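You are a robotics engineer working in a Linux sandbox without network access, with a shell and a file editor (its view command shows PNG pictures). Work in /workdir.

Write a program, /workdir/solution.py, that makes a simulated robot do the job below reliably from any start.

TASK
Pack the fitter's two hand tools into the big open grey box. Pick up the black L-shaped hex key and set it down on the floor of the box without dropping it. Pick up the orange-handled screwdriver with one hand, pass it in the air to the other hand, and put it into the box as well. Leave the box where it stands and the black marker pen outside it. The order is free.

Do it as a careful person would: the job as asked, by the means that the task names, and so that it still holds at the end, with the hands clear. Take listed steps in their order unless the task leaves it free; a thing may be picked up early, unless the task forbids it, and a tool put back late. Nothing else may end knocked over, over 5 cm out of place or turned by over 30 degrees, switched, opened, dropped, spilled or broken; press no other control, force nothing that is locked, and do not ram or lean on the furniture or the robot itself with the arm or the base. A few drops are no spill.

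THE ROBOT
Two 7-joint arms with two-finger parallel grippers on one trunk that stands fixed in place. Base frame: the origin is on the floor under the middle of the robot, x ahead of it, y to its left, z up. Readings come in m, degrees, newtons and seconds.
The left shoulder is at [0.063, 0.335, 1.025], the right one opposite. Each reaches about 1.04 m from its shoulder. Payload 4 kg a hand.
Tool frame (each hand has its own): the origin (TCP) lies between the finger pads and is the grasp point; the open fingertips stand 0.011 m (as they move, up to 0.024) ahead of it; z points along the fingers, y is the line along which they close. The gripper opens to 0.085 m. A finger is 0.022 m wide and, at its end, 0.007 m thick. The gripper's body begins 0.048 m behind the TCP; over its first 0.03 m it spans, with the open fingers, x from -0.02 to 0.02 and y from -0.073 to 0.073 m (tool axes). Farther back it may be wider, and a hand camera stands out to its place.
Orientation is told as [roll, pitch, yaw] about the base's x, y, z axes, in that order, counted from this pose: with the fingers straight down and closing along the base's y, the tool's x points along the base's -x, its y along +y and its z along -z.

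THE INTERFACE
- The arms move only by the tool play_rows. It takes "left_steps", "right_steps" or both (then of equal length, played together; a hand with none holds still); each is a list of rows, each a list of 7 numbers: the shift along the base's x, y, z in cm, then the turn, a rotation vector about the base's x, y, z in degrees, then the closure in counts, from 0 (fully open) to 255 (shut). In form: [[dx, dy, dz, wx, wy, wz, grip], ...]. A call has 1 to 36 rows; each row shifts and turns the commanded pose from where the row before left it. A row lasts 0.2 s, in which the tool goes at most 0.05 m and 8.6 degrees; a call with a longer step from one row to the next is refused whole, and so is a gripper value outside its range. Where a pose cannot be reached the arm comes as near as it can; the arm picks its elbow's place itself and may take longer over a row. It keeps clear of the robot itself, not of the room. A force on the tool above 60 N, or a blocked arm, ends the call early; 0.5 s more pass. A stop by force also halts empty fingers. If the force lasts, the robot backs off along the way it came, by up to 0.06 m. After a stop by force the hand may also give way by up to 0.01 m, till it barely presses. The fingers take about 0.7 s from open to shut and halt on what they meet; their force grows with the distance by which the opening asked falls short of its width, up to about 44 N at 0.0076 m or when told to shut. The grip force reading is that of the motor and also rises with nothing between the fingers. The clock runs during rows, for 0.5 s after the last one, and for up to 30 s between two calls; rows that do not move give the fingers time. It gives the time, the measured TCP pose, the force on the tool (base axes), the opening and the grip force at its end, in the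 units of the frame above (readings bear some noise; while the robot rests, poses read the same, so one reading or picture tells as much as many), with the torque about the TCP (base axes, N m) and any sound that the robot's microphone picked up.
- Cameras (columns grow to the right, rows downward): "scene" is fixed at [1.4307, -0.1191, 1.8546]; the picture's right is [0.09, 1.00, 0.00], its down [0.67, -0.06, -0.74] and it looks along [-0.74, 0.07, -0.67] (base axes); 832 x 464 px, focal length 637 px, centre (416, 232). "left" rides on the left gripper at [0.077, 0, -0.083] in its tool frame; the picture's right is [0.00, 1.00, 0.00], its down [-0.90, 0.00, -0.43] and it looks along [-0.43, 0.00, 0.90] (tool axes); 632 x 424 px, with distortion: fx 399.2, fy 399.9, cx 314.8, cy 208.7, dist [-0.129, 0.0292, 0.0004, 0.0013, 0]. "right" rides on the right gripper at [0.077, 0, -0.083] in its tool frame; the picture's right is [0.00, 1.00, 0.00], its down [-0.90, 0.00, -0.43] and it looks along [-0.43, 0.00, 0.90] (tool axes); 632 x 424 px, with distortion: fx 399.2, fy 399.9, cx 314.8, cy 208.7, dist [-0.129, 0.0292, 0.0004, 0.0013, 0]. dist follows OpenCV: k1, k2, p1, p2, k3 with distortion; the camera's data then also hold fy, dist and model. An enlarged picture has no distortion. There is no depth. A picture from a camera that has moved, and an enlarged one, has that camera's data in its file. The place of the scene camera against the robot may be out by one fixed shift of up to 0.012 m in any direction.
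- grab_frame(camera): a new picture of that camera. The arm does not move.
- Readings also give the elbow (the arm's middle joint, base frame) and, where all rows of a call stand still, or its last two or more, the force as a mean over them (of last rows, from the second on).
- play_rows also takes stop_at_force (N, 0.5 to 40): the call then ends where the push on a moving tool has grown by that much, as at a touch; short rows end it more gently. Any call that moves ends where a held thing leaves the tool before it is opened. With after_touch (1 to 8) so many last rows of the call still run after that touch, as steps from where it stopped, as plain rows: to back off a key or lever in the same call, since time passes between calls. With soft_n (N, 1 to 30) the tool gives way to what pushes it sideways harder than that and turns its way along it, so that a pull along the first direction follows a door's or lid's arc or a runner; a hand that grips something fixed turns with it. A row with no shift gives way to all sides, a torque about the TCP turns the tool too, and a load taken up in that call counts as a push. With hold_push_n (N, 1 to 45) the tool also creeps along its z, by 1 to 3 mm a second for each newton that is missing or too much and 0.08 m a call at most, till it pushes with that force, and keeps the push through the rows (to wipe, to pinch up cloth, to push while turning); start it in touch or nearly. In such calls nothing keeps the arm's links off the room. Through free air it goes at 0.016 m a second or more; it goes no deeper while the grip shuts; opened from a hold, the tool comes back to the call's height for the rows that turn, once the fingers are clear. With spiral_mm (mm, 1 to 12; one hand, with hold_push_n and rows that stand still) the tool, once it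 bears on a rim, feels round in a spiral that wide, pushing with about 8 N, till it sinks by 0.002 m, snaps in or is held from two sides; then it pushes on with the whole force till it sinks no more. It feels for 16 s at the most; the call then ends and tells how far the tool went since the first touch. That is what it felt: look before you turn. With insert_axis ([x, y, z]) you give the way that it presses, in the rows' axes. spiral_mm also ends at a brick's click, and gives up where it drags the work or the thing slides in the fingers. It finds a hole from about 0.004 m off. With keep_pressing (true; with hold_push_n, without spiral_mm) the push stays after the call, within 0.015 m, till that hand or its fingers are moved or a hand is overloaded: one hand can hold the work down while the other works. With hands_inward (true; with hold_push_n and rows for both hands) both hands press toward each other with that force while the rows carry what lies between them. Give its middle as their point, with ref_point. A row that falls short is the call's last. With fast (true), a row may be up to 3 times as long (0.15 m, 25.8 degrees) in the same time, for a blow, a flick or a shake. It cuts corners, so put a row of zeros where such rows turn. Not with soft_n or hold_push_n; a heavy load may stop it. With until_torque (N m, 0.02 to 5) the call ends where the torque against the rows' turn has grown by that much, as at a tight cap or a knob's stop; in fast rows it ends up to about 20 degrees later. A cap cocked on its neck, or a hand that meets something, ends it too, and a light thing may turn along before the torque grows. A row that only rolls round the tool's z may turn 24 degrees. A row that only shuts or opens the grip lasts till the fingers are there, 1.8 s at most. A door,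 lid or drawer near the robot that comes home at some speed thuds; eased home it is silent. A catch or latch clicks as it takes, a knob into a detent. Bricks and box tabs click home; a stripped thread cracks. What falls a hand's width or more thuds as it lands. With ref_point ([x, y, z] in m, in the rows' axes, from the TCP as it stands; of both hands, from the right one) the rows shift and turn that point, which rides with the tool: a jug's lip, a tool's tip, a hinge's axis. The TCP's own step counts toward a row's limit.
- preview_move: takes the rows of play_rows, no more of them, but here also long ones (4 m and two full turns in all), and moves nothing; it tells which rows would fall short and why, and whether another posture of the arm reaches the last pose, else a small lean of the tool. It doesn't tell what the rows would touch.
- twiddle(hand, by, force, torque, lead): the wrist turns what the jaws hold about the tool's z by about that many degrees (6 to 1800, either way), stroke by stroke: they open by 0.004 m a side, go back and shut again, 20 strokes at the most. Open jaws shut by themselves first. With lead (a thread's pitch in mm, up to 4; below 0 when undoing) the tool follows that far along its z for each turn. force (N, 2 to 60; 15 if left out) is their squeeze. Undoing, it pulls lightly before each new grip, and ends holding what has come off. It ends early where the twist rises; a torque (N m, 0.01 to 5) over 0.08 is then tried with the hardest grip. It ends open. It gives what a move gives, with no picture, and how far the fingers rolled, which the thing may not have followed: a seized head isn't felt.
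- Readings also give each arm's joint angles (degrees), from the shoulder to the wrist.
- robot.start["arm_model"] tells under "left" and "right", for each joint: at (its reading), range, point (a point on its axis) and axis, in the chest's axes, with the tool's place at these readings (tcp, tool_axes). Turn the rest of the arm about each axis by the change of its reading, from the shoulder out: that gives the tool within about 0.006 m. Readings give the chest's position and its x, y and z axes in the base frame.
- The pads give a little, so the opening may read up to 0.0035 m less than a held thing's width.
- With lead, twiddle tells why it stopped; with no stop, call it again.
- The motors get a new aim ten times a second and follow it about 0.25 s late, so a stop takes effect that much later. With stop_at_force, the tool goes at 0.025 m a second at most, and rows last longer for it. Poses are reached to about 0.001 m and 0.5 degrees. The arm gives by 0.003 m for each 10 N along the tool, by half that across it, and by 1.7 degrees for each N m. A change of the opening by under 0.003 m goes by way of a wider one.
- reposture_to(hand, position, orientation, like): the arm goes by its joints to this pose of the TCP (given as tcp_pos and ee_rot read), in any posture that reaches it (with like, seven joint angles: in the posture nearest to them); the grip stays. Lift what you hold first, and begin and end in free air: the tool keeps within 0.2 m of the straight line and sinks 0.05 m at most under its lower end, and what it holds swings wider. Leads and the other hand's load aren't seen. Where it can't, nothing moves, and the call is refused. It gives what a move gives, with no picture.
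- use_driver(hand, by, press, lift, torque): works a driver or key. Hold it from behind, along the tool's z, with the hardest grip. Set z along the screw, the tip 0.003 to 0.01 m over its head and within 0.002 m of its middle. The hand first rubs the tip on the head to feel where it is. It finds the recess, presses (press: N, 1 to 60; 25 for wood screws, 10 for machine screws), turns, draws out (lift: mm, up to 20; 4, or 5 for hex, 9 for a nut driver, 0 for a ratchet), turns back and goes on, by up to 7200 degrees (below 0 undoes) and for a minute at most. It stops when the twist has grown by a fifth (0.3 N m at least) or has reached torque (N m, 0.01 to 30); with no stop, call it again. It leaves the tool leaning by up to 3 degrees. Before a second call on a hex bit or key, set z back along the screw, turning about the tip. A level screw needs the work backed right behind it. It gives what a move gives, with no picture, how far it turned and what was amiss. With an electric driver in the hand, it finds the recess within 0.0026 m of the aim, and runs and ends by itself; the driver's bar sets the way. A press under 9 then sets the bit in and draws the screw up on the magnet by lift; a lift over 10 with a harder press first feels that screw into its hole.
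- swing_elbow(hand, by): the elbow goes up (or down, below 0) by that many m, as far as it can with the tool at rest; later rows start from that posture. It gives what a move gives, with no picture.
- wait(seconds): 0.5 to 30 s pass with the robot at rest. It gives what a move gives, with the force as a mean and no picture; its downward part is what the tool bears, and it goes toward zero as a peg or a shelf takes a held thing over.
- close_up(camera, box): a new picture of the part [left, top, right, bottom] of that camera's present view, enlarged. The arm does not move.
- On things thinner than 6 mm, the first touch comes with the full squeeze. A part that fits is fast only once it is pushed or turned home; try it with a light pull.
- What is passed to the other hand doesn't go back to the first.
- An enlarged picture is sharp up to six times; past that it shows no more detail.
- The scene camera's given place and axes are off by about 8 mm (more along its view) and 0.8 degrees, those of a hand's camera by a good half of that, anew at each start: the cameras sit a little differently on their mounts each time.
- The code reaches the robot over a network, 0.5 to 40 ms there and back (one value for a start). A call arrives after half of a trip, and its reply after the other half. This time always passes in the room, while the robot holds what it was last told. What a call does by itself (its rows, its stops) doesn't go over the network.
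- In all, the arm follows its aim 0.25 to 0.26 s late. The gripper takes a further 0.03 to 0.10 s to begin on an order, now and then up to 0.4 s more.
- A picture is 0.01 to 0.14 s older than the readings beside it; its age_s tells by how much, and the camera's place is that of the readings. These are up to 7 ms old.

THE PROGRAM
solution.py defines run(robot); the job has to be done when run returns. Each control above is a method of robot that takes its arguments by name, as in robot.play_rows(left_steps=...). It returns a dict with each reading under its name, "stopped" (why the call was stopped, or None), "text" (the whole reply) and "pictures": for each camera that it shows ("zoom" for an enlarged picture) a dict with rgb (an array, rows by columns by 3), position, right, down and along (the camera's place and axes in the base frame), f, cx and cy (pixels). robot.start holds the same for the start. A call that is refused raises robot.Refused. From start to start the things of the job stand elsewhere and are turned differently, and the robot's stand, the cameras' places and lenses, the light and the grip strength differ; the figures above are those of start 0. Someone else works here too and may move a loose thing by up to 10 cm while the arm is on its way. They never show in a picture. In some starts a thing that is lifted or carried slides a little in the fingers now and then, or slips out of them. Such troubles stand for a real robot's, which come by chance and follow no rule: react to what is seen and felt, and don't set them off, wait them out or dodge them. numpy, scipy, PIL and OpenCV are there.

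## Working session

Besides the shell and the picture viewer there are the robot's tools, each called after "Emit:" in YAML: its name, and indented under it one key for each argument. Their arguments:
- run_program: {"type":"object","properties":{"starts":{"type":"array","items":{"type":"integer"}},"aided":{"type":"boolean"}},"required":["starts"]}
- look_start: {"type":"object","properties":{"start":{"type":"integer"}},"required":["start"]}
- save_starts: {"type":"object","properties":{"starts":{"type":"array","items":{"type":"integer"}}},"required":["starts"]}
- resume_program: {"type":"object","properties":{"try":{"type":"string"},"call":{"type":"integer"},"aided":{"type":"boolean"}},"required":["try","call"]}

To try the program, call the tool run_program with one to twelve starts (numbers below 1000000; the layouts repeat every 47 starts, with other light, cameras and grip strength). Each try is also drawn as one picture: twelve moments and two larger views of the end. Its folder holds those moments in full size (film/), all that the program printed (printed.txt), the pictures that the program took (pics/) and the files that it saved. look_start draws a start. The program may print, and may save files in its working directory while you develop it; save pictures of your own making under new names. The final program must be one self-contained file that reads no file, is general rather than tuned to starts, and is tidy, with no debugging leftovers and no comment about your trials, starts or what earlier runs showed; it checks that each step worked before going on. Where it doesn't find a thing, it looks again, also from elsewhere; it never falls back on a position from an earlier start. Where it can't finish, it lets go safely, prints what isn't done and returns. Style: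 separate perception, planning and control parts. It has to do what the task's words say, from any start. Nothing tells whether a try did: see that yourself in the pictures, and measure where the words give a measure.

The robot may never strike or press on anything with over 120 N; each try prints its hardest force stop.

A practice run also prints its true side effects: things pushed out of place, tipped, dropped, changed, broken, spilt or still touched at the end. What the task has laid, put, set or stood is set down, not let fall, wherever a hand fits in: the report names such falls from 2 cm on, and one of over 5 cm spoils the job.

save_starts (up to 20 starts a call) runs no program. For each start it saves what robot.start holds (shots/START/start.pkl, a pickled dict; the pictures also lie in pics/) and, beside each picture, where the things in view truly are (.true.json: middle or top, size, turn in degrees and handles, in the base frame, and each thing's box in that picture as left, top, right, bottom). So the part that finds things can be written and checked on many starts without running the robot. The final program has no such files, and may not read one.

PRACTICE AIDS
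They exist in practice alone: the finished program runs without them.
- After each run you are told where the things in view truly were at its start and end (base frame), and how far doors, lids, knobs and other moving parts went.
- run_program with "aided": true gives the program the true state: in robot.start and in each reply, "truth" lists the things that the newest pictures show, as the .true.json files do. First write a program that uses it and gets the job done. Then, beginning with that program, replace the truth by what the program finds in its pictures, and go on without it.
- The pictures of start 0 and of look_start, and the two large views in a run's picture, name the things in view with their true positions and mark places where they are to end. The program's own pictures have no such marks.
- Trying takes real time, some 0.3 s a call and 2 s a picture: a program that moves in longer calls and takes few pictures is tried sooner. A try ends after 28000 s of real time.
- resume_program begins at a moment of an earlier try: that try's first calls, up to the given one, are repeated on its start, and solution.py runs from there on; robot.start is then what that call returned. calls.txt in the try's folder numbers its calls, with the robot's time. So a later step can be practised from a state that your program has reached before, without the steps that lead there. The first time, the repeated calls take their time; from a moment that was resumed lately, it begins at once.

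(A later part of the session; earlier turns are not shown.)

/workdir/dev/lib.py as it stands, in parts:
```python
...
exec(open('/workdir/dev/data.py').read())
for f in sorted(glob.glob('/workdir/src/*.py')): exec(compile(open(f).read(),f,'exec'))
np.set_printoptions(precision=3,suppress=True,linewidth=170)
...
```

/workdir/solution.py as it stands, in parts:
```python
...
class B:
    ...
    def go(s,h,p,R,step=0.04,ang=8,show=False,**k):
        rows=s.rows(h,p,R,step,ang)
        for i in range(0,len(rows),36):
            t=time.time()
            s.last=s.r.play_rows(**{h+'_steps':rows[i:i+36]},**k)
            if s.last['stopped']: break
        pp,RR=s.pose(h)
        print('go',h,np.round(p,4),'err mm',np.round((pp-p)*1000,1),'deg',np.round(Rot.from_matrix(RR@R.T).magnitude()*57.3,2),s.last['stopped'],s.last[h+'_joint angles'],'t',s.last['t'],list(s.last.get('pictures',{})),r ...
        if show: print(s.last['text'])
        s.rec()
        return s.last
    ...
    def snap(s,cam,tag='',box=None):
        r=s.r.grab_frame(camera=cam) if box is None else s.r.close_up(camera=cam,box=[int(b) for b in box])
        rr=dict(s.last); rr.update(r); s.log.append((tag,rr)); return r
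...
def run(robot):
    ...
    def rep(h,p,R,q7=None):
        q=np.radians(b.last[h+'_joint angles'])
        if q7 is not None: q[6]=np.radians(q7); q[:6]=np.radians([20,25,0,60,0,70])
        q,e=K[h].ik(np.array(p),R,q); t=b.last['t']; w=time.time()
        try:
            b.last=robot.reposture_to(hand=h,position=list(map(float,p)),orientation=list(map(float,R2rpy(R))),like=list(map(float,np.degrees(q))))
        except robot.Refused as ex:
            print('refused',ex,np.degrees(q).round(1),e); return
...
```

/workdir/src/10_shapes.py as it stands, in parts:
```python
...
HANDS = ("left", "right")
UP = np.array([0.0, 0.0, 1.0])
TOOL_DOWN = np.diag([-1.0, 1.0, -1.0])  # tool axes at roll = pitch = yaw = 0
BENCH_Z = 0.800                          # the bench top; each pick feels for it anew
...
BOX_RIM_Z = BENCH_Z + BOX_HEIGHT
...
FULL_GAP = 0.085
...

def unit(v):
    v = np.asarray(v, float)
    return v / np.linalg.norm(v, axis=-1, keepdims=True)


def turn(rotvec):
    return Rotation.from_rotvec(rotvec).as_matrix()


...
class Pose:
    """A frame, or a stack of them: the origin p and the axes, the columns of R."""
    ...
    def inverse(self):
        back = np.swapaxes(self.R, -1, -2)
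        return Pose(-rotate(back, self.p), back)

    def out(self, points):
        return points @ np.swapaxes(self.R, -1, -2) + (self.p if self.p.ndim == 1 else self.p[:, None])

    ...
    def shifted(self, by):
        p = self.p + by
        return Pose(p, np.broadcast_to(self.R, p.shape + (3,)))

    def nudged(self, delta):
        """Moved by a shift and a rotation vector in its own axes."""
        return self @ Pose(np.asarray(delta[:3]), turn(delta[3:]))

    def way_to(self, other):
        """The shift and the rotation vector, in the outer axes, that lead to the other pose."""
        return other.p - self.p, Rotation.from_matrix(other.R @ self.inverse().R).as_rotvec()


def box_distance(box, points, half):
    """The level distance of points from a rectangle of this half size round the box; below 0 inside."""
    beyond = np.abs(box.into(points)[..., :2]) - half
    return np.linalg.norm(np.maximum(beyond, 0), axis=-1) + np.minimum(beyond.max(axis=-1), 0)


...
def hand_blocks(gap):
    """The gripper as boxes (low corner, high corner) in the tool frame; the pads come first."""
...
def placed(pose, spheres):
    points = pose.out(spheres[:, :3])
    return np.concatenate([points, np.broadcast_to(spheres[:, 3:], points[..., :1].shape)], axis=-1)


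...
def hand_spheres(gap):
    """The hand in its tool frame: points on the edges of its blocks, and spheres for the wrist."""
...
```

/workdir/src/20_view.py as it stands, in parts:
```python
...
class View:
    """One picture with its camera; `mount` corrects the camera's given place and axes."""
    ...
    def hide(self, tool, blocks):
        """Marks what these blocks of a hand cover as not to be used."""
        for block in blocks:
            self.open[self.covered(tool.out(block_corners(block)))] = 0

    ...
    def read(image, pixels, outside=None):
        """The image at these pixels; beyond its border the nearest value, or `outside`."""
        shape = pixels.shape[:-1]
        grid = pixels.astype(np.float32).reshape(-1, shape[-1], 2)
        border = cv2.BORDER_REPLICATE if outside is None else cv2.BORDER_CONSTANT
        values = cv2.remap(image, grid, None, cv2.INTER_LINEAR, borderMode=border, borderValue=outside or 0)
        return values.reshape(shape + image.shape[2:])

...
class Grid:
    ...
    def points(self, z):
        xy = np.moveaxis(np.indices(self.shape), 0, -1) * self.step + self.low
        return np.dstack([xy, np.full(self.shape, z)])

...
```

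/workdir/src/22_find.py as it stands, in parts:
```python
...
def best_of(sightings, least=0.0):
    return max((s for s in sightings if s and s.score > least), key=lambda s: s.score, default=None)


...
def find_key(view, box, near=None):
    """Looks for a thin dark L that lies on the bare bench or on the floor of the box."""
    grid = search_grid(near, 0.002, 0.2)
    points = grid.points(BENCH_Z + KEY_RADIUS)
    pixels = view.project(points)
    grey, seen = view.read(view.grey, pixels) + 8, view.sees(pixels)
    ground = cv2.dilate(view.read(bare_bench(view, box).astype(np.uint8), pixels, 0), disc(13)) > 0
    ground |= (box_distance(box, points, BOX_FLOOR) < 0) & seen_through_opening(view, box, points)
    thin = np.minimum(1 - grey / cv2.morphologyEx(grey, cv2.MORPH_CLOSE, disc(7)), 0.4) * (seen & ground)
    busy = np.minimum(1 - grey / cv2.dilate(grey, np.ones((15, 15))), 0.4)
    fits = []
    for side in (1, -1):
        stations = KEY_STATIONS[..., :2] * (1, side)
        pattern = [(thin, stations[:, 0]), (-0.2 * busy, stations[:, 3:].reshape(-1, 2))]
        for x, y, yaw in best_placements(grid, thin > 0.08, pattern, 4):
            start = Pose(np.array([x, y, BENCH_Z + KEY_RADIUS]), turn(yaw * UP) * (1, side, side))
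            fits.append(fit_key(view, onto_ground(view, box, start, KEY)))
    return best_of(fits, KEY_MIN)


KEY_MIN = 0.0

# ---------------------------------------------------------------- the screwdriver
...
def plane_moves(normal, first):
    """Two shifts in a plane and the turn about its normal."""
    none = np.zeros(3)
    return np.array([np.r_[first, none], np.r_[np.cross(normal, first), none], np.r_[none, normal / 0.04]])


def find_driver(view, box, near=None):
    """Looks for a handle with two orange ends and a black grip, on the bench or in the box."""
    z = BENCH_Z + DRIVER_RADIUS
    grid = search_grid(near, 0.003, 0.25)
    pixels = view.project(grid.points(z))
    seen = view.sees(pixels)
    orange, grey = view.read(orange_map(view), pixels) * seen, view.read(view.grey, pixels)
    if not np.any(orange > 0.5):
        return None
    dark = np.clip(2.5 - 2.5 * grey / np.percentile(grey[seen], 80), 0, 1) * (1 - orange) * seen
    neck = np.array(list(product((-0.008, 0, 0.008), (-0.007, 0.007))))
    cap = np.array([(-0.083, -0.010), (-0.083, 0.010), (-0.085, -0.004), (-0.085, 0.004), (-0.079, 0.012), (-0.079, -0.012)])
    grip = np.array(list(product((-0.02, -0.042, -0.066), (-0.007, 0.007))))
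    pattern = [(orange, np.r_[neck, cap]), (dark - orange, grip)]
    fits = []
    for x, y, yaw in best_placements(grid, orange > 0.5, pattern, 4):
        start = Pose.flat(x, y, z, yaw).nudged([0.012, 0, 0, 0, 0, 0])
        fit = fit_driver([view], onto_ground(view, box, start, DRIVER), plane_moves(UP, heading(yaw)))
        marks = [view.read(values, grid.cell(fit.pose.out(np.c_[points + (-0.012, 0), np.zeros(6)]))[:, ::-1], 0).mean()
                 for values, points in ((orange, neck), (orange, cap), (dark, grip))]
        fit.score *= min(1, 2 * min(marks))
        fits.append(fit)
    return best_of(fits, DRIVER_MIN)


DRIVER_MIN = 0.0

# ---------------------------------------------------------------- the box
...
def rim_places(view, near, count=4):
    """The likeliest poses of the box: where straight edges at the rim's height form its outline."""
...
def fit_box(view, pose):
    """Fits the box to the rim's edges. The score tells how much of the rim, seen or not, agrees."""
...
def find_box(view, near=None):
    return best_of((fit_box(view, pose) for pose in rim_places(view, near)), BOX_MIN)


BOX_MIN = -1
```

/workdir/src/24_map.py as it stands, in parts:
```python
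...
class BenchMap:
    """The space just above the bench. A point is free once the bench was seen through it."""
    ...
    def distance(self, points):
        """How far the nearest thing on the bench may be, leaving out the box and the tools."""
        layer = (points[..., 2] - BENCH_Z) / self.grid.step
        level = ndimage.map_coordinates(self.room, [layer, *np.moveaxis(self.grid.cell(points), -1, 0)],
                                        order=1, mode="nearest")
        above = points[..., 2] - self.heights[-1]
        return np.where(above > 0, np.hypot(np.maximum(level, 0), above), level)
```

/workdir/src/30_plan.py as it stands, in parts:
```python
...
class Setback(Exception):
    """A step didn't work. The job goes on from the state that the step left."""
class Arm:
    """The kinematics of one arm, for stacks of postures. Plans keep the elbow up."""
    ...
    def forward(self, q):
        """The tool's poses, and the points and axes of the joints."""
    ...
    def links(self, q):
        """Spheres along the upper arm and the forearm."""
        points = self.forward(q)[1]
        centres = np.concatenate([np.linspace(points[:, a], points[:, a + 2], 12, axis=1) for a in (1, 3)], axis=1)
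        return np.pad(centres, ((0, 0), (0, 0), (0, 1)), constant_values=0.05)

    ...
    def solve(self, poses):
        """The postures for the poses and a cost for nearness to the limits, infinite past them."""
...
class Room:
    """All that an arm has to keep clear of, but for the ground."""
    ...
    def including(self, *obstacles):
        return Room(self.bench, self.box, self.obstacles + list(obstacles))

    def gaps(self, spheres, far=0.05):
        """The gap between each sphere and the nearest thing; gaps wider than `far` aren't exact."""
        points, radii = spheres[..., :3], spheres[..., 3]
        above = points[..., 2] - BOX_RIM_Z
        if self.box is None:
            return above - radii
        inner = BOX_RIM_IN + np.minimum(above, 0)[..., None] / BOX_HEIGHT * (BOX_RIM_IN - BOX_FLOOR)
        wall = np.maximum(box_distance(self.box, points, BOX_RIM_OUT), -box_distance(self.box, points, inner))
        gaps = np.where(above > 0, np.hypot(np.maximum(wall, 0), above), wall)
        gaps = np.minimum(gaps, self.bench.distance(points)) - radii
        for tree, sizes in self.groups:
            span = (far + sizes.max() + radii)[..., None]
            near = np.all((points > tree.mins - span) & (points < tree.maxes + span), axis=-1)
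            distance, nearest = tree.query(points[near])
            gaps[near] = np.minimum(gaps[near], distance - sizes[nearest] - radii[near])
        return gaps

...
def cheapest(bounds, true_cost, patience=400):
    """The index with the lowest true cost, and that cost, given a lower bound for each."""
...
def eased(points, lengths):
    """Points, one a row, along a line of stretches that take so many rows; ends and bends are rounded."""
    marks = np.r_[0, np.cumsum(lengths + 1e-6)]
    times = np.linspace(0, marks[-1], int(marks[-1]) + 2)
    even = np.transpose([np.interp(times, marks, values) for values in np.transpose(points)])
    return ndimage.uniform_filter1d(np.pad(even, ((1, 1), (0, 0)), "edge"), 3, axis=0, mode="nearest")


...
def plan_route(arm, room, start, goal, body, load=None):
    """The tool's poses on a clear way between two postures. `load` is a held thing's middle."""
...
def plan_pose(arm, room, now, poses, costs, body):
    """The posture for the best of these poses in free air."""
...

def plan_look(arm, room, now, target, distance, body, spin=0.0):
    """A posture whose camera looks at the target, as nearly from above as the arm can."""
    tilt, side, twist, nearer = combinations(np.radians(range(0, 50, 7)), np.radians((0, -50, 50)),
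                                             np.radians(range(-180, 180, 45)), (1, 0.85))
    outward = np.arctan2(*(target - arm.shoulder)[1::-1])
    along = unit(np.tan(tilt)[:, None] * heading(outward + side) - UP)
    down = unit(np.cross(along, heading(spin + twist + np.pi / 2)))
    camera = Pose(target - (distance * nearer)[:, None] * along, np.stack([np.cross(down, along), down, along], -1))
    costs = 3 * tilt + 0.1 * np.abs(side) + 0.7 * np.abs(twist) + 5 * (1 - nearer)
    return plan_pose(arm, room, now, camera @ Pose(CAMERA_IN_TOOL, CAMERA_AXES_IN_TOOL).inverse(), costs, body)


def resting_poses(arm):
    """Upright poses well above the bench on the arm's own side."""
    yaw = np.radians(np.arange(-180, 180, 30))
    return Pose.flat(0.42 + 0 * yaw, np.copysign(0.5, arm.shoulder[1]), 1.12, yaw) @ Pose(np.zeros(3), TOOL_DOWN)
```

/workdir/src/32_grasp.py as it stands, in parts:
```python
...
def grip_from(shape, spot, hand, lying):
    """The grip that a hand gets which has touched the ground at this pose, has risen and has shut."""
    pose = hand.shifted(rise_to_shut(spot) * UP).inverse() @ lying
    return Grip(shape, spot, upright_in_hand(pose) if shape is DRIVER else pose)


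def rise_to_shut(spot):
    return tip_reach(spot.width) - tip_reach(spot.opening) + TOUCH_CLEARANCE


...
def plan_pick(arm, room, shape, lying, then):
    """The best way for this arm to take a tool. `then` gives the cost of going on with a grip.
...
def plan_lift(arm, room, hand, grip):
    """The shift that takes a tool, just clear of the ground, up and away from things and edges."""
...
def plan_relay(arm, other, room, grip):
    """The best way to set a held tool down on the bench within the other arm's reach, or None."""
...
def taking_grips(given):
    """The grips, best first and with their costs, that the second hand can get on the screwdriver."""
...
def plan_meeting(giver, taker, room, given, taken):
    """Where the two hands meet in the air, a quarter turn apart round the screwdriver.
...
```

```bash
cd /workdir; python - <<'E'
s=open('/workdir/src/22_find.py').read()
s=s.replace("    return best_of(fits, KEY_MIN)\n\n\nKEY_MIN = 0.0\n","    return best_of(fits, 0.6)\n\n")
s=s.replace("    return best_of(fits, DRIVER_MIN)\n\n\nDRIVER_MIN = 0.0\n","    return best_of(fits, 0.55)\n\n")
s=s.replace("    return best_of((fit_box(view, pose) for pose in rim_places(view, near)), BOX_MIN)\n\n\nBOX_MIN = -1\n","    return best_of((fit_box(view, pose) for pose in rim_places(view, near)), 0.4)\n\n")
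open('/workdir/src/22_find.py','w').write(s)
E
cat > src/40_control.py <<'E'
# =====================================================================================
# Control
# =====================================================================================

CLOSURES = (255, 245, 235, 225, 215, 200, 180, 150, 120, 90, 60, 30, 0)
GAPS = (0.0, 0.0023, 0.0063, 0.0105, 0.0134, 0.0182, 0.0255, 0.0352, 0.0451, 0.0555, 0.0652, 0.0754, 0.085)
ROWS_PER_CALL = 36


class Controls:
    """The robot's moves and cameras, with its newest readings."""

    def __init__(self, robot):
        self.robot, self.now = robot, dict(robot.start)
        self.closure = dict.fromkeys(HANDS, 0)
        self.mounts = {}
        self.open_views = {hand: [self.view_in(robot.start, hand)] for hand in HANDS}

    def call(self, name, **arguments):
        try:
            reply = getattr(self.robot, name)(**arguments)
        except self.robot.Refused as refusal:
            raise Setback(f"the robot refused a call: {refusal}") from refusal
        self.now.update(reply)
        return reply

    def pose(self, hand):
        R = Rotation.from_euler("xyz", self.now[f"{hand}_ee_rot"], degrees=True).as_matrix() @ TOOL_DOWN
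        return Pose(np.array(self.now[f"{hand}_tcp_pos"]), R)

    def posture(self, hand):
        return np.radians(self.now[f"{hand}_joint angles"])

    def gap(self, hand):
        return self.now[f"{hand}_finger_gap"]

    # ------------------------------------------------------------ cameras

    def view_in(self, reply, camera):
        if camera == "scene":
            return View(reply["pictures"][camera], camera)
        mount = self.mounts.get(camera, np.zeros(6))
        return View(reply["pictures"][camera], camera, mount, self.pose(camera), self.gap(camera))

    def look(self, camera):
        view = self.view_in(self.call("grab_frame", camera=camera), camera)
        if camera in HANDS:
            other = other_hand(camera)
            view.hide(self.pose(other), hand_blocks(self.gap(other)))
            if self.closure[camera] == 0 and camera not in self.mounts:
                self.open_views[camera].append(view)
        return view

    def calibrate(self, hand):
        """Corrects the hand's camera, and its views so far, by where its fingers appear in them."""
        mount = None if hand in self.mounts else calibrate_mount(self.open_views[hand])
        if mount is not None:
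            self.mounts[hand] = mount
            for view in self.open_views[hand]:
                view.pose = view.given.nudged(mount)

    # ------------------------------------------------------------ moves

    def play(self, hand, poses, **options):
        """Takes the tool through the poses, one a row. Returns why it was stopped, or None."""
        start = self.pose(hand)
        shift, rotvec = Pose(np.r_[[start.p], poses.p[:-1]], np.r_[[start.R], poses.R[:-1]]).way_to(poses)
        rows = np.c_[100 * shift, np.degrees(rotvec), np.full(len(shift), self.closure[hand])]
        for first in range(0, len(rows), ROWS_PER_CALL):
            steps = {f"{hand}_steps": rows[first:first + ROWS_PER_CALL].tolist()}
            if self.call("play_rows", **steps, **options)["stopped"]:
                return self.now["stopped"]
        return None

    def straight(self, hand, goal, step=0.02, **options):
        """Moves on a straight line, by at most `step` a row."""
        start = self.pose(hand)
        shift, rotvec = start.way_to(goal)
        rows = max(np.linalg.norm(shift) / step, np.linalg.norm(rotvec) / 0.08)
        shares = eased(np.array([[0.0], [1.0]]), np.array([rows]))[1:]
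        return self.play(hand, Pose(start.p + shares * shift, turn(shares * rotvec) @ start.R), **options)

    def miss(self, hand, goal):
        """How far the tool is from a pose; a turn counts as it moves a point 0.1 m away."""
        shift, rotvec = self.pose(hand).way_to(goal)
        return np.linalg.norm(shift) + 0.1 * np.linalg.norm(rotvec)

    def reposture(self, hand, pose, posture):
        orientation = Rotation.from_matrix(pose.R @ TOOL_DOWN).as_euler("xyz", degrees=True)
        self.call("reposture_to", hand=hand, position=pose.p.tolist(), orientation=orientation.tolist(),
                  like=np.degrees(posture).tolist())

    def set_gap(self, hand, gap):
        """Opens or shuts the fingers to that gap; at zero they squeeze as hard as they can."""
        closure = int(round(np.interp(gap, GAPS, CLOSURES)))
        if closure != self.closure[hand]:
            self.closure[hand] = closure
            self.call("play_rows", **{f"{hand}_steps": [[0, 0, 0, 0, 0, 0, closure]]})

    def come_to(self, hand, goal):
        """Moves slowly on a straight line and stops at any touch. Returns whether it got there."""
        self.straight(hand, goal, stop_at_force=5)
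        return self.miss(hand, goal) < 0.006

    def feel_down(self, hand, goal, beyond):
        """Creeps to the goal and at most so far below it. Returns whether it touched something."""
        return self.straight(hand, goal.shifted(-beyond * UP), 0.0012, stop_at_force=3) is not None
E
python - <<'E'
s=open('/workdir/src/10_shapes.py').read()
s=s.replace('''def unit(v):''','''def other_hand(hand):
    return HANDS[1 - HANDS.index(hand)]


def unit(v):''')
open('/workdir/src/10_shapes.py','w').write(s)
E
cat > src/50_task.py <<'E'
# =====================================================================================
# The job
# =====================================================================================

SURVEY_DISTANCE = 0.42
BENCH_SURVEY = ((0.50, -0.25), (0.58, -0.05), (0.73, -0.12), (0.73, -0.40), (0.58, -0.45))
BOX_SURVEY = ((0.72, 0.18), (0.92, 0.18), (0.58, 0.15), (0.75, 0.38), (0.75, -0.05))


@dataclass(eq=False)
class Tool:
    """One of the two tools, and what is known of it."""
    shape: Shape
    find: object
    lying: Pose = None      # where it lies, if that is known
    last_seen: np.ndarray = None
    holder: str = None
    grip: Grip = None
    receiver: str = None    # the hand that it was passed to
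    packed: bool = False

    @property
    def needs_passing(self):
        return self.shape is DRIVER and self.receiver is None

    def lies_at(self, pose):
        self.lying, self.last_seen, self.holder, self.grip = pose, pose.out(self.shape.middle), None, None


class Job:
    def __init__(self, robot):
        self.controls = Controls(robot)
        self.arms = {hand: Arm(robot.start, hand) for hand in HANDS}
        self.tools = [Tool(KEY, find_key), Tool(DRIVER, find_driver)]
        self.bench, self.box = BenchMap(), None

    # ------------------------------------------------------------ what is where

    def held_by(self, hand):
        return next((tool for tool in self.tools if tool.holder == hand), None)

    def body(self, hand):
        tool = self.held_by(hand)
        return tool.grip.body if tool else hand_spheres(round(self.controls.gap(hand), 2))

    def lying_spheres(self, but=None):
        return [placed(tool.lying, tool.shape.spheres) for tool in self.tools if tool.lying and tool is not but]

    def room(self, but=None):
        """The bench, the box and the tools that lie about."""
        return Room(self.bench, self.box, self.lying_spheres(but))

    def room_for(self, hand):
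        """The same with the other arm, as it stands."""
        other = other_hand(hand)
        return self.room().including(placed(self.controls.pose(other), self.body(other)),
                                     self.arms[other].links(self.controls.posture(other)[None])[0])

    # ------------------------------------------------------------ moving about

    def travel(self, hand, posture):
        """Goes through free air to a posture."""
        arm, controls, tool = self.arms[hand], self.controls, self.held_by(hand)
        load = tool.grip.pose.out(tool.shape.middle) if tool else None
        poses = plan_route(arm, self.room_for(hand), controls.posture(hand), posture, self.body(hand), load)
        stopped = controls.play(hand, poses)
        self.check_hold(hand)
        if not stopped and (controls.miss(hand, poses[-1]) > 0.005 or np.abs(controls.posture(hand) - posture).max() > 0.4):
            controls.reposture(hand, poses[-1], posture)
            self.check_hold(hand)
        if controls.miss(hand, poses[-1]) > 0.01:
            raise Setback(f"the {hand} arm didn't get where it was sent")

    def rest(self, hand):
        arm, poses = self.arms[hand], resting_poses(self.arms[hand])
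        if np.linalg.norm(self.controls.pose(hand).p - poses.p[0]) > 0.02:
            costs = np.zeros(len(poses.p))
            self.travel(hand, plan_pose(arm, self.room_for(hand), self.controls.posture(hand), poses, costs, self.body(hand)))

    def look_at(self, hand, target, distance=SURVEY_DISTANCE, spin=0.0):
        self.controls.set_gap(hand, FULL_GAP)
        now = self.controls.posture(hand)
        self.travel(hand, plan_look(self.arms[hand], self.room_for(hand), now, target, distance, self.body(hand), spin))
        return self.controls.look(hand)

    def check_hold(self, hand):
        """Raises a setback if the hand has lost the tool that it should hold."""
        tool = self.held_by(hand)
        if tool and self.controls.gap(hand) < 0.0015:
            tool.last_seen = (self.controls.pose(hand) @ tool.grip.pose).out(tool.shape.middle)
            tool.holder = tool.grip = None
            raise Setback(f"the {tool.shape.name} slipped out of the {hand} hand")

    # ------------------------------------------------------------ looking for things

    def locate_box(self):
        """Finds the box roughly with the scene camera, then exactly from above."""
        rough = find_box(self.controls.look("scene"))
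        targets = ([rough.pose.p[:2]] if rough else []) + list(BOX_SURVEY)
        self.box = None
        for _ in range(8):
            if not targets:
                break
            target = np.r_[targets.pop(0), BOX_RIM_Z - 0.03]
            view = self.look_at("left", target, 0.42)
            self.controls.calibrate("left")
            seen = find_box(view, target)
            if seen and seen.score > 0.85:
                self.box = seen.pose
                return
            if seen and seen.score > 0.7 and np.linalg.norm(seen.pose.p[:2] - target[:2]) > 0.04:
                targets.insert(0, seen.pose.p[:2])
        raise Setback("the box wasn't found")

    def survey(self):
        """Looks over the bench from several places; finds the tools and what stands round them."""
        views = [self.look_at("left", np.array([0.58, 0.12, BENCH_Z]))]
        self.controls.calibrate("left")
        self.rest("left")
        views += [self.look_at("right", np.r_[place, BENCH_Z]) for place in BENCH_SURVEY]
        self.controls.calibrate("right")
        for tool in self.tools:
            seen = best_of(tool.find(view, self.box) for view in views)
            if seen:
                tool.lies_at(seen.pose)
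        self.bench.add(views, self.box, self.lying_spheres())

    def search(self, tool):
        """Looks for a tool where it was last seen, then in the box and all over the bench."""
        targets = [self.box.p[:2], *BENCH_SURVEY]
        if tool.last_seen is not None:
            targets.insert(0, tool.last_seen[:2])
        for spin, target in product((0, np.pi), targets):
            hand = "left" if target[1] > -0.02 else "right"
            self.rest(other_hand(hand))
            view = self.look_at(hand, np.r_[target, BENCH_Z], spin=spin)
            seen = tool.find(view, self.box)
            if seen and seen.score > 0.7:
                tool.lies_at(seen.pose)
                self.bench.add([view], self.box, self.lying_spheres())
                return
        raise Setback(f"the {tool.shape.name} wasn't found")

    # ------------------------------------------------------------ the steps

    def choose_pick(self, tool):
        """The best approach of either hand, judged also by what has to follow it."""
        room, known = self.room(but=tool), {}

        def packing_cost(hand, grip):
            kind = hand, grip.spot.rod, tuple(np.round(grip.pose.R[2], 1))
            if kind not in known:
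                plan = plan_packing(self.arms[hand], room, grip)
                known[kind] = min(plan.cost if plan else np.inf, 8)
            return known[kind]

        def then(hand, grip):
            if tool.needs_passing:
                return 4 * np.linalg.norm(self.box.p - self.arms[other_hand(hand)].shoulder)
            return packing_cost(hand, grip) + 20 * (tool.receiver == other_hand(hand))

        plans = [plan_pick(arm, room, tool.shape, tool.lying, then) for arm in self.arms.values()]
        if not any(plans):
            raise Setback(f"no way for the fingers to get at the {tool.shape.name}")
        return min(filter(None, plans), key=lambda plan: plan[0].cost)

    def pick(self, tool):
        controls, shape = self.controls, tool.shape
        way, spot = self.choose_pick(tool)
        hand = way.hand
        self.rest(other_hand(hand))
        controls.set_gap(hand, FULL_GAP)
        self.travel(hand, way.posture)

        expected, tool.lying = tool.lying, None
        seen = tool.find(controls.look(hand), self.box, tool.last_seen)
        if seen is None:
            raise Setback(f"the {shape.name} isn't where it was")
        tool.lies_at(seen.pose)
        if np.abs(placed(seen.pose, shape.spheres) - placed(expected, shape.spheres)).max() > 0.012:
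            raise Setback(f"the {shape.name} has been moved")
        goal = seen.pose @ expected.inverse() @ way.goal
        entry = goal.shifted(way.entry.p - way.goal.p)

        controls.set_gap(hand, spot.opening)
        controls.straight(hand, entry)
        arrived = controls.come_to(hand, goal.shifted(0.08 * (entry.p - goal.p)))
        touched = arrived and controls.feel_down(hand, goal, 0.004)
        height = controls.pose(hand).p[2] - goal.p[2]
        if not arrived or height > 0.003:
            controls.straight(hand, entry)
            raise Setback(f"the {hand} hand met something on its way to the {shape.name}")
        controls.straight(hand, goal.shifted((height * touched + rise_to_shut(spot)) * UP), 0.002)
        controls.set_gap(hand, 0)
        if not 0.4 * spot.width < controls.gap(hand) < spot.width + 0.006:
            controls.set_gap(hand, spot.opening)
            controls.straight(hand, entry)
            raise Setback(f"the {hand} hand missed the {shape.name}")
        tool.holder, tool.grip, tool.lying = hand, grip_from(shape, spot, goal, seen.pose), None
        if tool.receiver != hand:
            tool.receiver = None

        controls.straight(hand, controls.pose(hand).shifted(0.008 * UP), 0.005)
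        self.check_hold(hand)
        lift = plan_lift(self.arms[hand], self.room(), controls.pose(hand), tool.grip)
        controls.straight(hand, controls.pose(hand).shifted(lift), 0.012)
        self.check_hold(hand)

    def choose_pass(self, tool):
        """The grip for the second hand, with which it can pack the tool, and where the hands meet."""
        giver, taker = self.arms[tool.holder], self.arms[other_hand(tool.holder)]
        grips, room, plans = taking_grips(tool.grip), self.room(), {}

        def cost(i):
            packing = plan_packing(taker, room, grips[i][1])
            plans[i] = packing and plan_meeting(giver, taker, room, tool.grip, grips[i][1])
            return grips[i][0] + max(packing.cost - 0.5, 0) + max(plans[i][0].cost - 1.5, 0) if plans[i] else np.inf

        best, _ = cheapest([own for own, _ in grips], cost)
        if best is None:
            raise Setback("no way to pass the screwdriver on")
        return grips[best][1], *plans[best]

    def pass_on(self, tool):
        controls = self.controls
        grip, giving, taking = self.choose_pass(tool)
        giver, taker = giving.hand, taking.hand
        self.travel(giver, self.arms[giver].solve(giving.goal[None])[0][0])
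        controls.set_gap(taker, FULL_GAP)
        self.travel(taker, taking.posture)

        expected = controls.pose(giver) @ tool.grip.pose
        hand = controls.pose(giver)
        seen = fit_driver([controls.look(giver), controls.look(taker)], expected, plane_moves(hand.R[:, 1], hand.R[:, 0]))
        self.check_hold(giver)
        goal = seen.pose @ (giving.goal @ tool.grip.pose).inverse() @ taking.goal
        entry = goal.shifted(-STAND_OFF * goal.R[:, 2])

        controls.set_gap(taker, grip.spot.opening)
        controls.straight(taker, entry)
        if not controls.come_to(taker, goal):
            controls.straight(taker, entry)
            raise Setback(f"the {taker} hand couldn't get to the screwdriver")
        controls.set_gap(taker, 0)
        if not 0.4 * grip.spot.width < controls.gap(taker) < grip.spot.width + 0.006:
            controls.set_gap(taker, grip.spot.opening)
            controls.straight(taker, entry)
            self.check_hold(giver)
            raise Setback(f"the {taker} hand missed the screwdriver")
        controls.set_gap(giver, tool.grip.spot.opening)
        tool.holder, tool.receiver, tool.grip = taker, taker, grip
        controls.straight(giver, giving.entry, 0.012)
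        self.check_hold(taker)

    def put_down(self, tool):
        """Sets the tool down in the box or, if this hand can't get there, within the other's reach."""
        controls, hand, grip = self.controls, tool.holder, tool.grip
        arm, other = self.arms[hand], other_hand(hand)
        self.rest(other)
        way = packing = plan_packing(arm, self.room(), grip)
        if packing is None:
            way = plan_relay(arm, self.arms[other], self.room(), grip)
        if way is None:
            raise Setback(f"no place to set the {tool.shape.name} down")
        self.travel(hand, way.posture)

        arrived = controls.come_to(hand, way.goal.shifted(0.01 * unit(way.entry.p - way.goal.p)))
        self.check_hold(hand)
        touched = arrived and controls.feel_down(hand, way.goal, 0.008)
        self.check_hold(hand)
        if not touched:
            controls.straight(hand, way.entry)
            raise Setback(f"the {tool.shape.name} didn't come down where the ground should be")
        pose = controls.pose(hand)
        controls.straight(hand, pose.shifted((0.0005 + 0.006 * abs(pose.R[2, 1])) * UP), 0.002)
        controls.set_gap(hand, controls.gap(hand) + 0.014)
        tool.lies_at(pose @ grip.pose)
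        tool.packed = packing is not None
        controls.straight(hand, controls.pose(hand).shifted(-0.012 * pose.R[:, 2]), 0.005)
        controls.straight(hand, way.entry, 0.015)

    def inspect(self):
        """Looks into the box and keeps as packed only what is seen on its floor."""
        self.rest("right")
        view = self.look_at("left", self.box.p, 0.45)
        for tool in self.tools:
            seen = tool.find(view, self.box, self.box.p)

    def advance(self, tool):
        """Does the next step for this tool."""
        if tool.holder is None and tool.lying is None:
            self.search(tool)
        elif tool.holder is None:
            self.pick(tool)
        elif tool.needs_passing:
            self.pass_on(tool)
        else:
            self.put_down(tool)

    def run(self):
        self.locate_box()
        self.survey()
        for tool in self.tools:
            for _ in range(8):
                if not tool.packed:
                    try:
                        self.advance(tool)
                    except Setback as setback:
                        print(f"Setback: {setback}.")
        self.inspect()
        for hand in HANDS:
            self.rest(hand)


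def run(robot):
    Job(robot).run()
E
cat > dev/debug.py <<'E'


# ======================= development only =======================
import pickle as _pk, time as _tm, traceback as _tb, builtins as _bi
_LOG=[]; _F=open('dbg.txt','w'); _TRUTH={}; _STACK=[]
np.set_printoptions(precision=4,suppress=True,linewidth=200)
def _d(*a): _bi.print('  '*len(_STACK),*a,file=_F,flush=True)
def print(*a): _bi.print(*a); _d('PRINT',*a)
def _note(r):
    for t in r.get('truth') or []: _TRUTH[t['name']]=t
def _truth(name):
    t=_TRUTH.get(name)
    return t and f"{np.array(t['centre'])} yaw {t.get('yaw')} tilt {t.get('tilt')}"
_call=Controls.call
def _c(self,name,**k):
    w=_tm.time()
    try: r=_call(self,name,**k)
    except Setback as e: _d('REFUSED',name,e); raise
    _note(r); _LOG.append((name,k,{**self.now,'pictures':r.get('pictures') or {},'truth':r.get('truth')},list(_STACK)))
    h=k.get('hand') or next((x for x in HANDS if x+'_steps' in k),None)
    if h:
        n=self.now
        _d(f"#{len(_LOG)} t{n['t']} {name[:4]} {h[0]} n{len(k.get(h+'_steps',[]))} f{k.get('stop_at_force','')} p{np.array(n[h+'_tcp_pos'])} gap {n[h+'_finger_gap']} F{n[h+'_wrist_force']} q{np.round(n[h+'_joint angles']).astype(int)}",r.get('stopped') or '',*[l for l in r['text'].split('\n') if not l.startswith(('t:','left_','right_','chest'))][:3])
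    else: _d(f"#{len(_LOG)} {name} {k}")
    return r
Controls.call=_c
def _brief(x):
    if isinstance(x,Sighting): return f"S({x.pose.p} yaw {np.degrees(x.pose.yaw):.1f} z{x.pose.R[2,2]:.0f} sc {x.score:.2f})"
    if isinstance(x,Approach): return f"A({x.hand} c{x.cost:.2f} {x.goal.p} lean {np.degrees(np.arccos(min(1,-x.goal.R[2,2]))):.0f} q{np.degrees(x.posture).round().astype(int)})"
    if isinstance(x,(Spot,)): return str(x.point)
    if isinstance(x,Grip): return f"G({x.spot.point} {x.pose.p} ax {x.pose.R[:,0].round(2)})"
    if isinstance(x,Tool): return x.shape.name
    if isinstance(x,(tuple,list)): return ' '.join(map(_brief,x))
    if isinstance(x,(str,np.ndarray)): return str(x)
    return '' if x is not None else '-'
def _wrap(f,name,post=None):
    def g(*a,**k):
        _d('>',name,_brief([x for x in a if isinstance(x,(str,Tool))])); _STACK.append(name); w=_tm.time()
        try: r=f(*a,**k)
        finally: _STACK.pop()
        if r is not None and _brief(r): _d('<',name,_brief(r),f'{_tm.time()-w:.1f}s',post(r) if post else '')
        return r
    return g
def _err(name,conv):
    def post(s):
        t=_TRUTH.get(name)
        if not t: return ''
        return f"err mm {((conv(s.pose)-t['centre'])*1000).round(1)} true yaw {t.get('yaw')} tilt {t.get('tilt')}"
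    return post
for _n in ('locate_box','survey','search','pick','choose_pick','pass_on','choose_pass','put_down','inspect','rest','check_box','measure_grip','let_go'):
    if hasattr(Job,_n): setattr(Job,_n,_wrap(getattr(Job,_n),_n))
find_key=_wrap(find_key,'find_key',_err('hex key',lambda p:p.out(np.array([.0447,.0155,0]))))
find_driver=_wrap(find_driver,'find_driver',_err('cross screwdriver',lambda p:p.p))
find_box=_wrap(find_box,'find_box',_err('grey tote',lambda p:p.p+.09*UP))
calibrate_mount=_wrap(calibrate_mount,'calibrate')
_fd=fit_driver
def fit_driver(v,p,*a,**k):
    r=_fd(v,p,*a,**k)
    if 'find_driver' not in _STACK: _d('fit_driver from',p.p,p.R[:,0],'to',_brief(r),r.pose.R[:,0],_err('cross screwdriver',lambda p:p.p)(r))
    return r
_pp=plan_packing
def plan_packing(*a,**k):
    r=_pp(*a,**k)
    if _STACK[-1]=='put_down': _d('packing',_brief(r))
    return r
_run=run
def run(robot):
    _note(robot.start); _LOG.append(('start',{},robot.start,[])); _LOG.pop()
    try: _run(robot)
    except Exception: print(_tb.format_exc()[-900:])
    finally: _pk.dump((robot.start,_LOG),open('log.pkl','wb'))
E
cat > build.sh <<'E'
#!/bin/bash
cd /workdir
python - "$@" <<'P'
import glob,sys,re
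parts=[open(f).read().strip('\n') for f in sorted(glob.glob('src/*.py'))]
s='\n\n\n'.join(parts)+'\n'
s=re.sub(r'\n{4,}','\n\n\n',s)
for extra in sys.argv[1:]: s+=open(extra).read()
compile(s,'solution.py','exec'); open('solution.py','w').write(s)
P
E
chmod +x build.sh; ./build.sh dev/debug.py; wc solution.py
```

```text
 1714  9396 82524 solution.py
```

Emit:
run_program:
  starts: [0]
  aided: true

```text
start 0: the program ran to its end; ended at 0 s after 1 calls; force stops 0; side effects: none; picture: runs/006_start0/film.png
truly, at the start (base frame, m): hex key middle [0.62, -0.122, 0.802], turned 160.0 degrees; grey tote middle [0.631, 0.15, 0.89], turned 0.0 degrees; cross screwdriver middle [0.55, -0.283, 0.815], turned -34.0 degrees
truly, at the end (base frame, m): hex key middle [0.62, -0.122, 0.802], turned 160.0 degrees; grey tote middle [0.631, 0.15, 0.89], turned 0.0 degrees; cross screwdriver middle [0.55, -0.283, 0.815], turned -34.0 degrees
 in run
    Job(robot).run()
    ~~~~~~~~~~~~~~^^
  File "solution.py", line 1628, in run
    self.locate_box()
    ~~~~~~~~~~~~~~~^^
  File "solution.py", line 1682, in g
    try: r=f(*a,**k)
           ~^^^^^^^^
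  File "solution.py", line 1432, in locate_box
    view = self.look_at("left", target, 0.42)
  File "solution.py", line 1410, in look_at
    self.travel(hand, plan_look(self.arms[hand], self.room_for(hand), now, target, distance, self.body(hand), spin))
                      ~~~~~~~~~^^^^^^^^^^^^^^^^^^^^^^^^^^^^^^^^^^^^^^^^^^^^^^^^^^^^^^^^^^^^^^^^^^^^^^^^^^^^^^^^^^^^
  File "solution.py", line 1029, in plan_look
    return plan_pose(arm, room, now, camera @ Pose(CAMERA_IN_TOOL, CAMERA_AXES_IN_TOOL).inverse(), costs, body)
  File "solution.py", line 1016, in plan_pose
    raise Setback(f"no free place for the {arm.hand} hand")
<run_path>.Setback: no free place for the left hand
```

```bash
cd /workdir; wc -l src/*; cat runs/006_start0/dbg.txt | head -8; cat > dev/t_look.py <<'E'
__name__='x'; exec(open('/workdir/dev/t_plan.py').read())
D,_=survey(0); arm=Arm(D['start'],'left'); room=Room(None,None)
for tg in ((.55,.15),(.63,.15),(.8,.15),(.95,.2)):
  for z,d in ((.95,.42),(.95,.36),(.9,.42),(.8,.45)):
    try:
        q=plan_look(arm,room,arm.at,np.r_[tg,z],d,hand_spheres(.085)); T=arm.forward(q[None])[0][0]; C=T@Pose(CAMERA_IN_TOOL,CAMERA_AXES_IN_TOOL)
        print(tg,z,d,np.degrees(q).round(),C.p,C.R[:,2])
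    except Setback as e: print(tg,z,d,e)
E
python dev/t_look.py
```

```text
   15 src/00_head.py
  181 src/10_shapes.py
   30 src/12_tools.py
  168 src/20_view.py
  311 src/22_find.py
   62 src/24_map.py
  263 src/30_plan.py
  179 src/32_grasp.py
  107 src/40_control.py
  316 src/50_task.py
 1632 total
 > locate_box 
   #1 grab_frame {'camera': 'scene'}
   > find_box 
   < find_box S([0.6133 0.1615 0.8   ] yaw 1.2 z1 sc 0.71) 2.4s err mm [-17.7  11.5   0. ] true yaw 0.0 tilt 0
 PRINT  in run
    Job(robot).run()
    ~~~~~~~~~~~~~~^^
  File "solution.py", line 1628, in run
(0.55, 0.15) 0.95 0.42 no free place for the left hand
(0.55, 0.15) 0.95 0.36 no free place for the left hand
(0.55, 0.15) 0.9 0.42 no free place for the left hand
(0.55, 0.15) 0.8 0.45 no free place for the left hand
(0.63, 0.15) 0.95 0.42 no free place for the left hand
(0.63, 0.15) 0.95 0.36 no free place for the left hand
(0.63, 0.15) 0.9 0.42 no free place for the left hand
(0.63, 0.15) 0.8 0.45 no free place for the left hand
(0.8, 0.15) 0.95 0.42 no free place for the left hand
(0.8, 0.15) 0.95 0.36 no free place for the left hand
(0.8, 0.15) 0.9 0.42 no free place for the left hand
(0.8, 0.15) 0.8 0.45 no free place for the left hand
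(0.95, 0.2) 0.95 0.42 no free place for the left hand
(0.95, 0.2) 0.95 0.36 no free place for the left hand
(0.95, 0.2) 0.9 0.42 no free place for the left hand
(0.95, 0.2) 0.8 0.45 no free place for the left hand
```

```bash
cd /workdir; python - <<'E'
s=open('/workdir/src/30_plan.py').read()
old=s[s.index("        if self.box is None:\n            return above - radii"):s.index("        for tree, sizes in self.groups:")]
new='''        if self.box is None:
            gaps = np.maximum(above, WORK_LOW[0] - points[..., 0]) - radii
        else:
            inner = BOX_RIM_IN + np.minimum(above, 0)[..., None] / BOX_HEIGHT * (BOX_RIM_IN - BOX_FLOOR)
            wall = np.maximum(box_distance(self.box, points, BOX_RIM_OUT), -box_distance(self.box, points, inner))
            gaps = np.where(above > 0, np.hypot(np.maximum(wall, 0), above), wall)
            gaps = np.minimum(gaps, self.bench.distance(points)) - radii
'''
s=s.replace(old,new)
open('/workdir/src/30_plan.py','w').write(s)
E
python dev/t_look.py
```

```text
(0.55, 0.15) 0.95 0.42 [ -2.  17.   0.  53. -29. 102.  85.] [0.502 0.168 1.367] [ 0.114 -0.042 -0.993]
(0.55, 0.15) 0.95 0.36 [  1.  26.   0.  49. -26. 103.  82.] [0.55 0.15 1.31] [ 0.  0. -1.]
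(0.55, 0.15) 0.9 0.42 [  1.  27.   0.  47. -26. 104.  81.] [0.55 0.15 1.32] [ 0.  0. -1.]
(0.55, 0.15) 0.8 0.45 [  1.  25.   0.  63. -26.  92.  88.] [0.55 0.15 1.25] [ 0.  0. -1.]
(0.63, 0.15) 0.95 0.42 [  8.  24.   0.  41. -15.  94.  34.] [0.63 0.15 1.37] [-0.  0. -1.]
(0.63, 0.15) 0.95 0.36 [ -1.  29.   0.  47. -28.  97.  87.] [0.588 0.163 1.307] [ 0.116 -0.037 -0.993]
(0.63, 0.15) 0.9 0.42 [ -1.  28.   0.  46. -28.  98.  87.] [0.581 0.165 1.317] [ 0.116 -0.037 -0.993]
(0.63, 0.15) 0.8 0.45 [  1.  39.   0.  39. -26. 101.  83.] [0.63 0.15 1.25] [ 0.  0. -1.]
(0.8, 0.15) 0.95 0.42 [ -4.  36.   0.  32. -32.  93.  91.] [0.654 0.186 1.342] [ 0.348 -0.085 -0.934]
(0.8, 0.15) 0.95 0.36 [  5.  39.   0.  30. -17.  84.  39.] [0.757 0.16  1.307] [ 0.118 -0.029 -0.993]
(0.8, 0.15) 0.9 0.42 [  5.  39.   0.  30. -17.  85.  39.] [0.75  0.162 1.317] [ 0.118 -0.029 -0.993]
(0.8, 0.15) 0.8 0.45 [ -2.  43.   0.  36. -29.  88.  93.] [0.694 0.176 1.237] [ 0.235 -0.057 -0.97 ]
(0.95, 0.2) 0.95 0.42 [ -2.  40.   0.  30. -22.  71.  47.] [0.801 0.222 1.342] [ 0.355 -0.052 -0.934]
(0.95, 0.2) 0.95 0.36 [ -1.  42.   0.  38. -23.  62.  51.] [0.822 0.219 1.286] [ 0.355 -0.052 -0.934]
(0.95, 0.2) 0.9 0.42 [ -2.  38.   0.  44. -24.  60.  52.] [0.801 0.222 1.292] [ 0.355 -0.052 -0.934]
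(0.95, 0.2) 0.8 0.45 [ -8.  44.   0.  44. -35.  71. 109.] [0.741 0.231 1.197] [ 0.465 -0.068 -0.883]
```

```bash
cd /workdir; python - <<'E'
s=open('/workdir/src/30_plan.py').read()
s=s.replace("def plan_look(arm, room, now, target, distance, body, spin=0.0):","def plan_look(arm, room, now, target, distance, body, spin=np.pi):")
open('/workdir/src/30_plan.py','w').write(s)
s=open('/workdir/src/50_task.py').read()
s=s.replace("distance=SURVEY_DISTANCE, spin=0.0","distance=SURVEY_DISTANCE, spin=np.pi")
s=s.replace("product((0, np.pi), targets)","product((np.pi, np.pi / 2), targets)")
s=s.replace("BENCH_SURVEY = ((0.50, -0.25), (0.58, -0.05), (0.73, -0.12), (0.73, -0.40), (0.58, -0.45))","BENCH_SURVEY = ((0.48, -0.10), (0.48, -0.40), (0.72, -0.40), (0.72, -0.12), (0.58, -0.25))")
s=s.replace("np.array([0.58, 0.12, BENCH_Z])","np.array([0.52, 0.1, BENCH_Z])")
open('/workdir/src/50_task.py','w').write(s)
E
cat >> dev/t_look.py <<'E'
arm=Arm(D['start'],'right')
for tg in BENCH_SURVEY:
        q=plan_look(arm,room,arm.at,np.r_[tg,.8],.42,hand_spheres(.085)); T=arm.forward(q[None])[0][0]; C=T@Pose(CAMERA_IN_TOOL,CAMERA_AXES_IN_TOOL)
        print(tg,np.degrees(q).round(),C.p,C.R[:,2])
E
python dev/t_look.py; ./build.sh dev/debug.py
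```

```text
(0.55, 0.15) 0.95 0.42 [ 29.  10.   0.  61.  12.  86. -27.] [0.55 0.15 1.37] [-0. -0. -1.]
(0.55, 0.15) 0.95 0.36 [ 29.   8.   0.  75.  12.  75. -30.] [0.55 0.15 1.31] [-0.  0. -1.]
(0.55, 0.15) 0.9 0.42 [ 29.   8.   0.  73.  12.  77. -29.] [0.55 0.15 1.32] [-0. -0. -1.]
(0.55, 0.15) 0.8 0.45 [ 29.   8.   0.  86.  13.  64. -32.] [0.55 0.15 1.25] [-0.  0. -1.]
(0.63, 0.15) 0.95 0.42 [ 24.  21.   0.  45.  10.  90. -22.] [0.63 0.15 1.37] [-0. -0. -1.]
(0.63, 0.15) 0.95 0.36 [ 24.  18.   0.  61.  10.  77. -24.] [0.63 0.15 1.31] [-0.  0. -1.]
(0.63, 0.15) 0.9 0.42 [ 24.  19.   0.  59.  10.  79. -24.] [0.63 0.15 1.32] [-0. -0. -1.]
(0.63, 0.15) 0.8 0.45 [ 24.  18.   0.  73.  11.  66. -26.] [0.63 0.15 1.25] [-0.  0. -1.]
(0.8, 0.15) 0.95 0.42 [ 18.  38.   0.  21.   8.  90. -16.] [0.75  0.162 1.367] [ 0.118 -0.029 -0.993]
(0.8, 0.15) 0.95 0.36 [ 18.  34.   0.  41.   8.  74. -18.] [0.757 0.16  1.307] [ 0.118 -0.029 -0.993]
(0.8, 0.15) 0.9 0.42 [ 18.  33.   0.  41.   8.  75. -18.] [0.75  0.162 1.317] [ 0.118 -0.029 -0.993]
(0.8, 0.15) 0.8 0.45 [ 17.  46.   0.  24.   7.  85. -16.] [0.8  0.15 1.25] [-0. -0. -1.]
(0.95, 0.2) 0.95 0.42 [ 11.  32.   0.  46.   6.  56. -12.] [0.801 0.222 1.342] [ 0.355 -0.052 -0.934]
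(0.95, 0.2) 0.95 0.36 [ 10.  35.   0.  52.   7.  47. -13.] [0.822 0.219 1.286] [ 0.355 -0.052 -0.934]
(0.95, 0.2) 0.9 0.42 [ 10.  47.   0.  21.   5.  73. -10.] [0.849 0.215 1.308] [ 0.239 -0.035 -0.97 ]
(0.95, 0.2) 0.8 0.45 [ 10.  41.   0.  45.   6.  55. -12.] [0.842 0.216 1.237] [ 0.239 -0.035 -0.97 ]
(0.48, -0.1) [ 42.   4.   0.  95.  19.  62. -48.] [ 0.48 -0.1   1.22] [ 0.  0. -1.]
(0.48, -0.4) [-16.  -6.   0. 106.  -8.  56.  19.] [ 0.48 -0.4   1.22] [ 0.  0. -1.]
(0.72, -0.4) [-8. 26.  0. 66. -4. 63.  9.] [ 0.72 -0.4   1.22] [ 0. -0. -1.]
(0.72, -0.12) [ 23.  32.   0.  57.  10.  68. -25.] [ 0.72 -0.12  1.22] [ 0.  0. -1.]
(0.58, -0.25) [ 13.   7.   0.  92.   6.  56. -15.] [ 0.58 -0.25  1.22] [ 0.  0. -1.]
```

Emit:
run_program:
  starts: [0]
  aided: true

```text
start 0: the program ran to its end; ended at 211 s after 76 calls; force stops 0; side effects: none; picture: runs/007_start0/film.png
truly, at the start (base frame, m): hex key middle [0.62, -0.122, 0.802], turned 160.0 degrees; grey tote middle [0.631, 0.15, 0.89], turned 0.0 degrees; cross screwdriver middle [0.55, -0.283, 0.815], turned -34.0 degrees
truly, at the end (base frame, m): hex key middle [0.622, 0.138, 0.806], turned 104.0 degrees; grey tote middle [0.631, 0.15, 0.89], turned 0.0 degrees; cross screwdriver middle [0.579, 0.123, 0.816], turned -49.0 degrees; red tester probe middle [0.722, -0.52, 0.856], slid to 0.0 (shut 0.0, open 0.013); tester contact pin middle [0.722, -0.412, 0.854], slid to -0.0 (shut 0.0, open 0.004)
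truly, parts that move: amber charger hood turns from 0 (shut) to 80 (open) degrees: -0 at the start, -0 to -0 on the way, -0 at the end; red charger probe slides from 0 (shut) to 13 (open) mm: 0 at the start, 0 to 0 on the way, 0 at the end; orange charge button slides from 0 (shut) to 3 (open) mm: -0 at the start, -0 to -0 on the way, -0 at the end; red tester probe slides from 0 (shut) to 13 (open) mm: 0 at the start, 0 to 0 on the way, 0 at the end; black charge dial turns from 0 (shut) to 90 (open) degrees: 0 at the start, 0 to 0 on the way, 0 at the end; green test button slides from 0 (shut) to 3 (open) mm: -0 at the start, -0 to -0 on the way, -0 at the end; tester contact pin slides from 0 (shut) to 4 (open) mm: -0 at the start, -0 to -0 on the way, -0 at the end; charger contact pin slides from 0 (shut) to 4 (open) mm: -0 at the start, -0 to -0 on the way, -0 at the end
```

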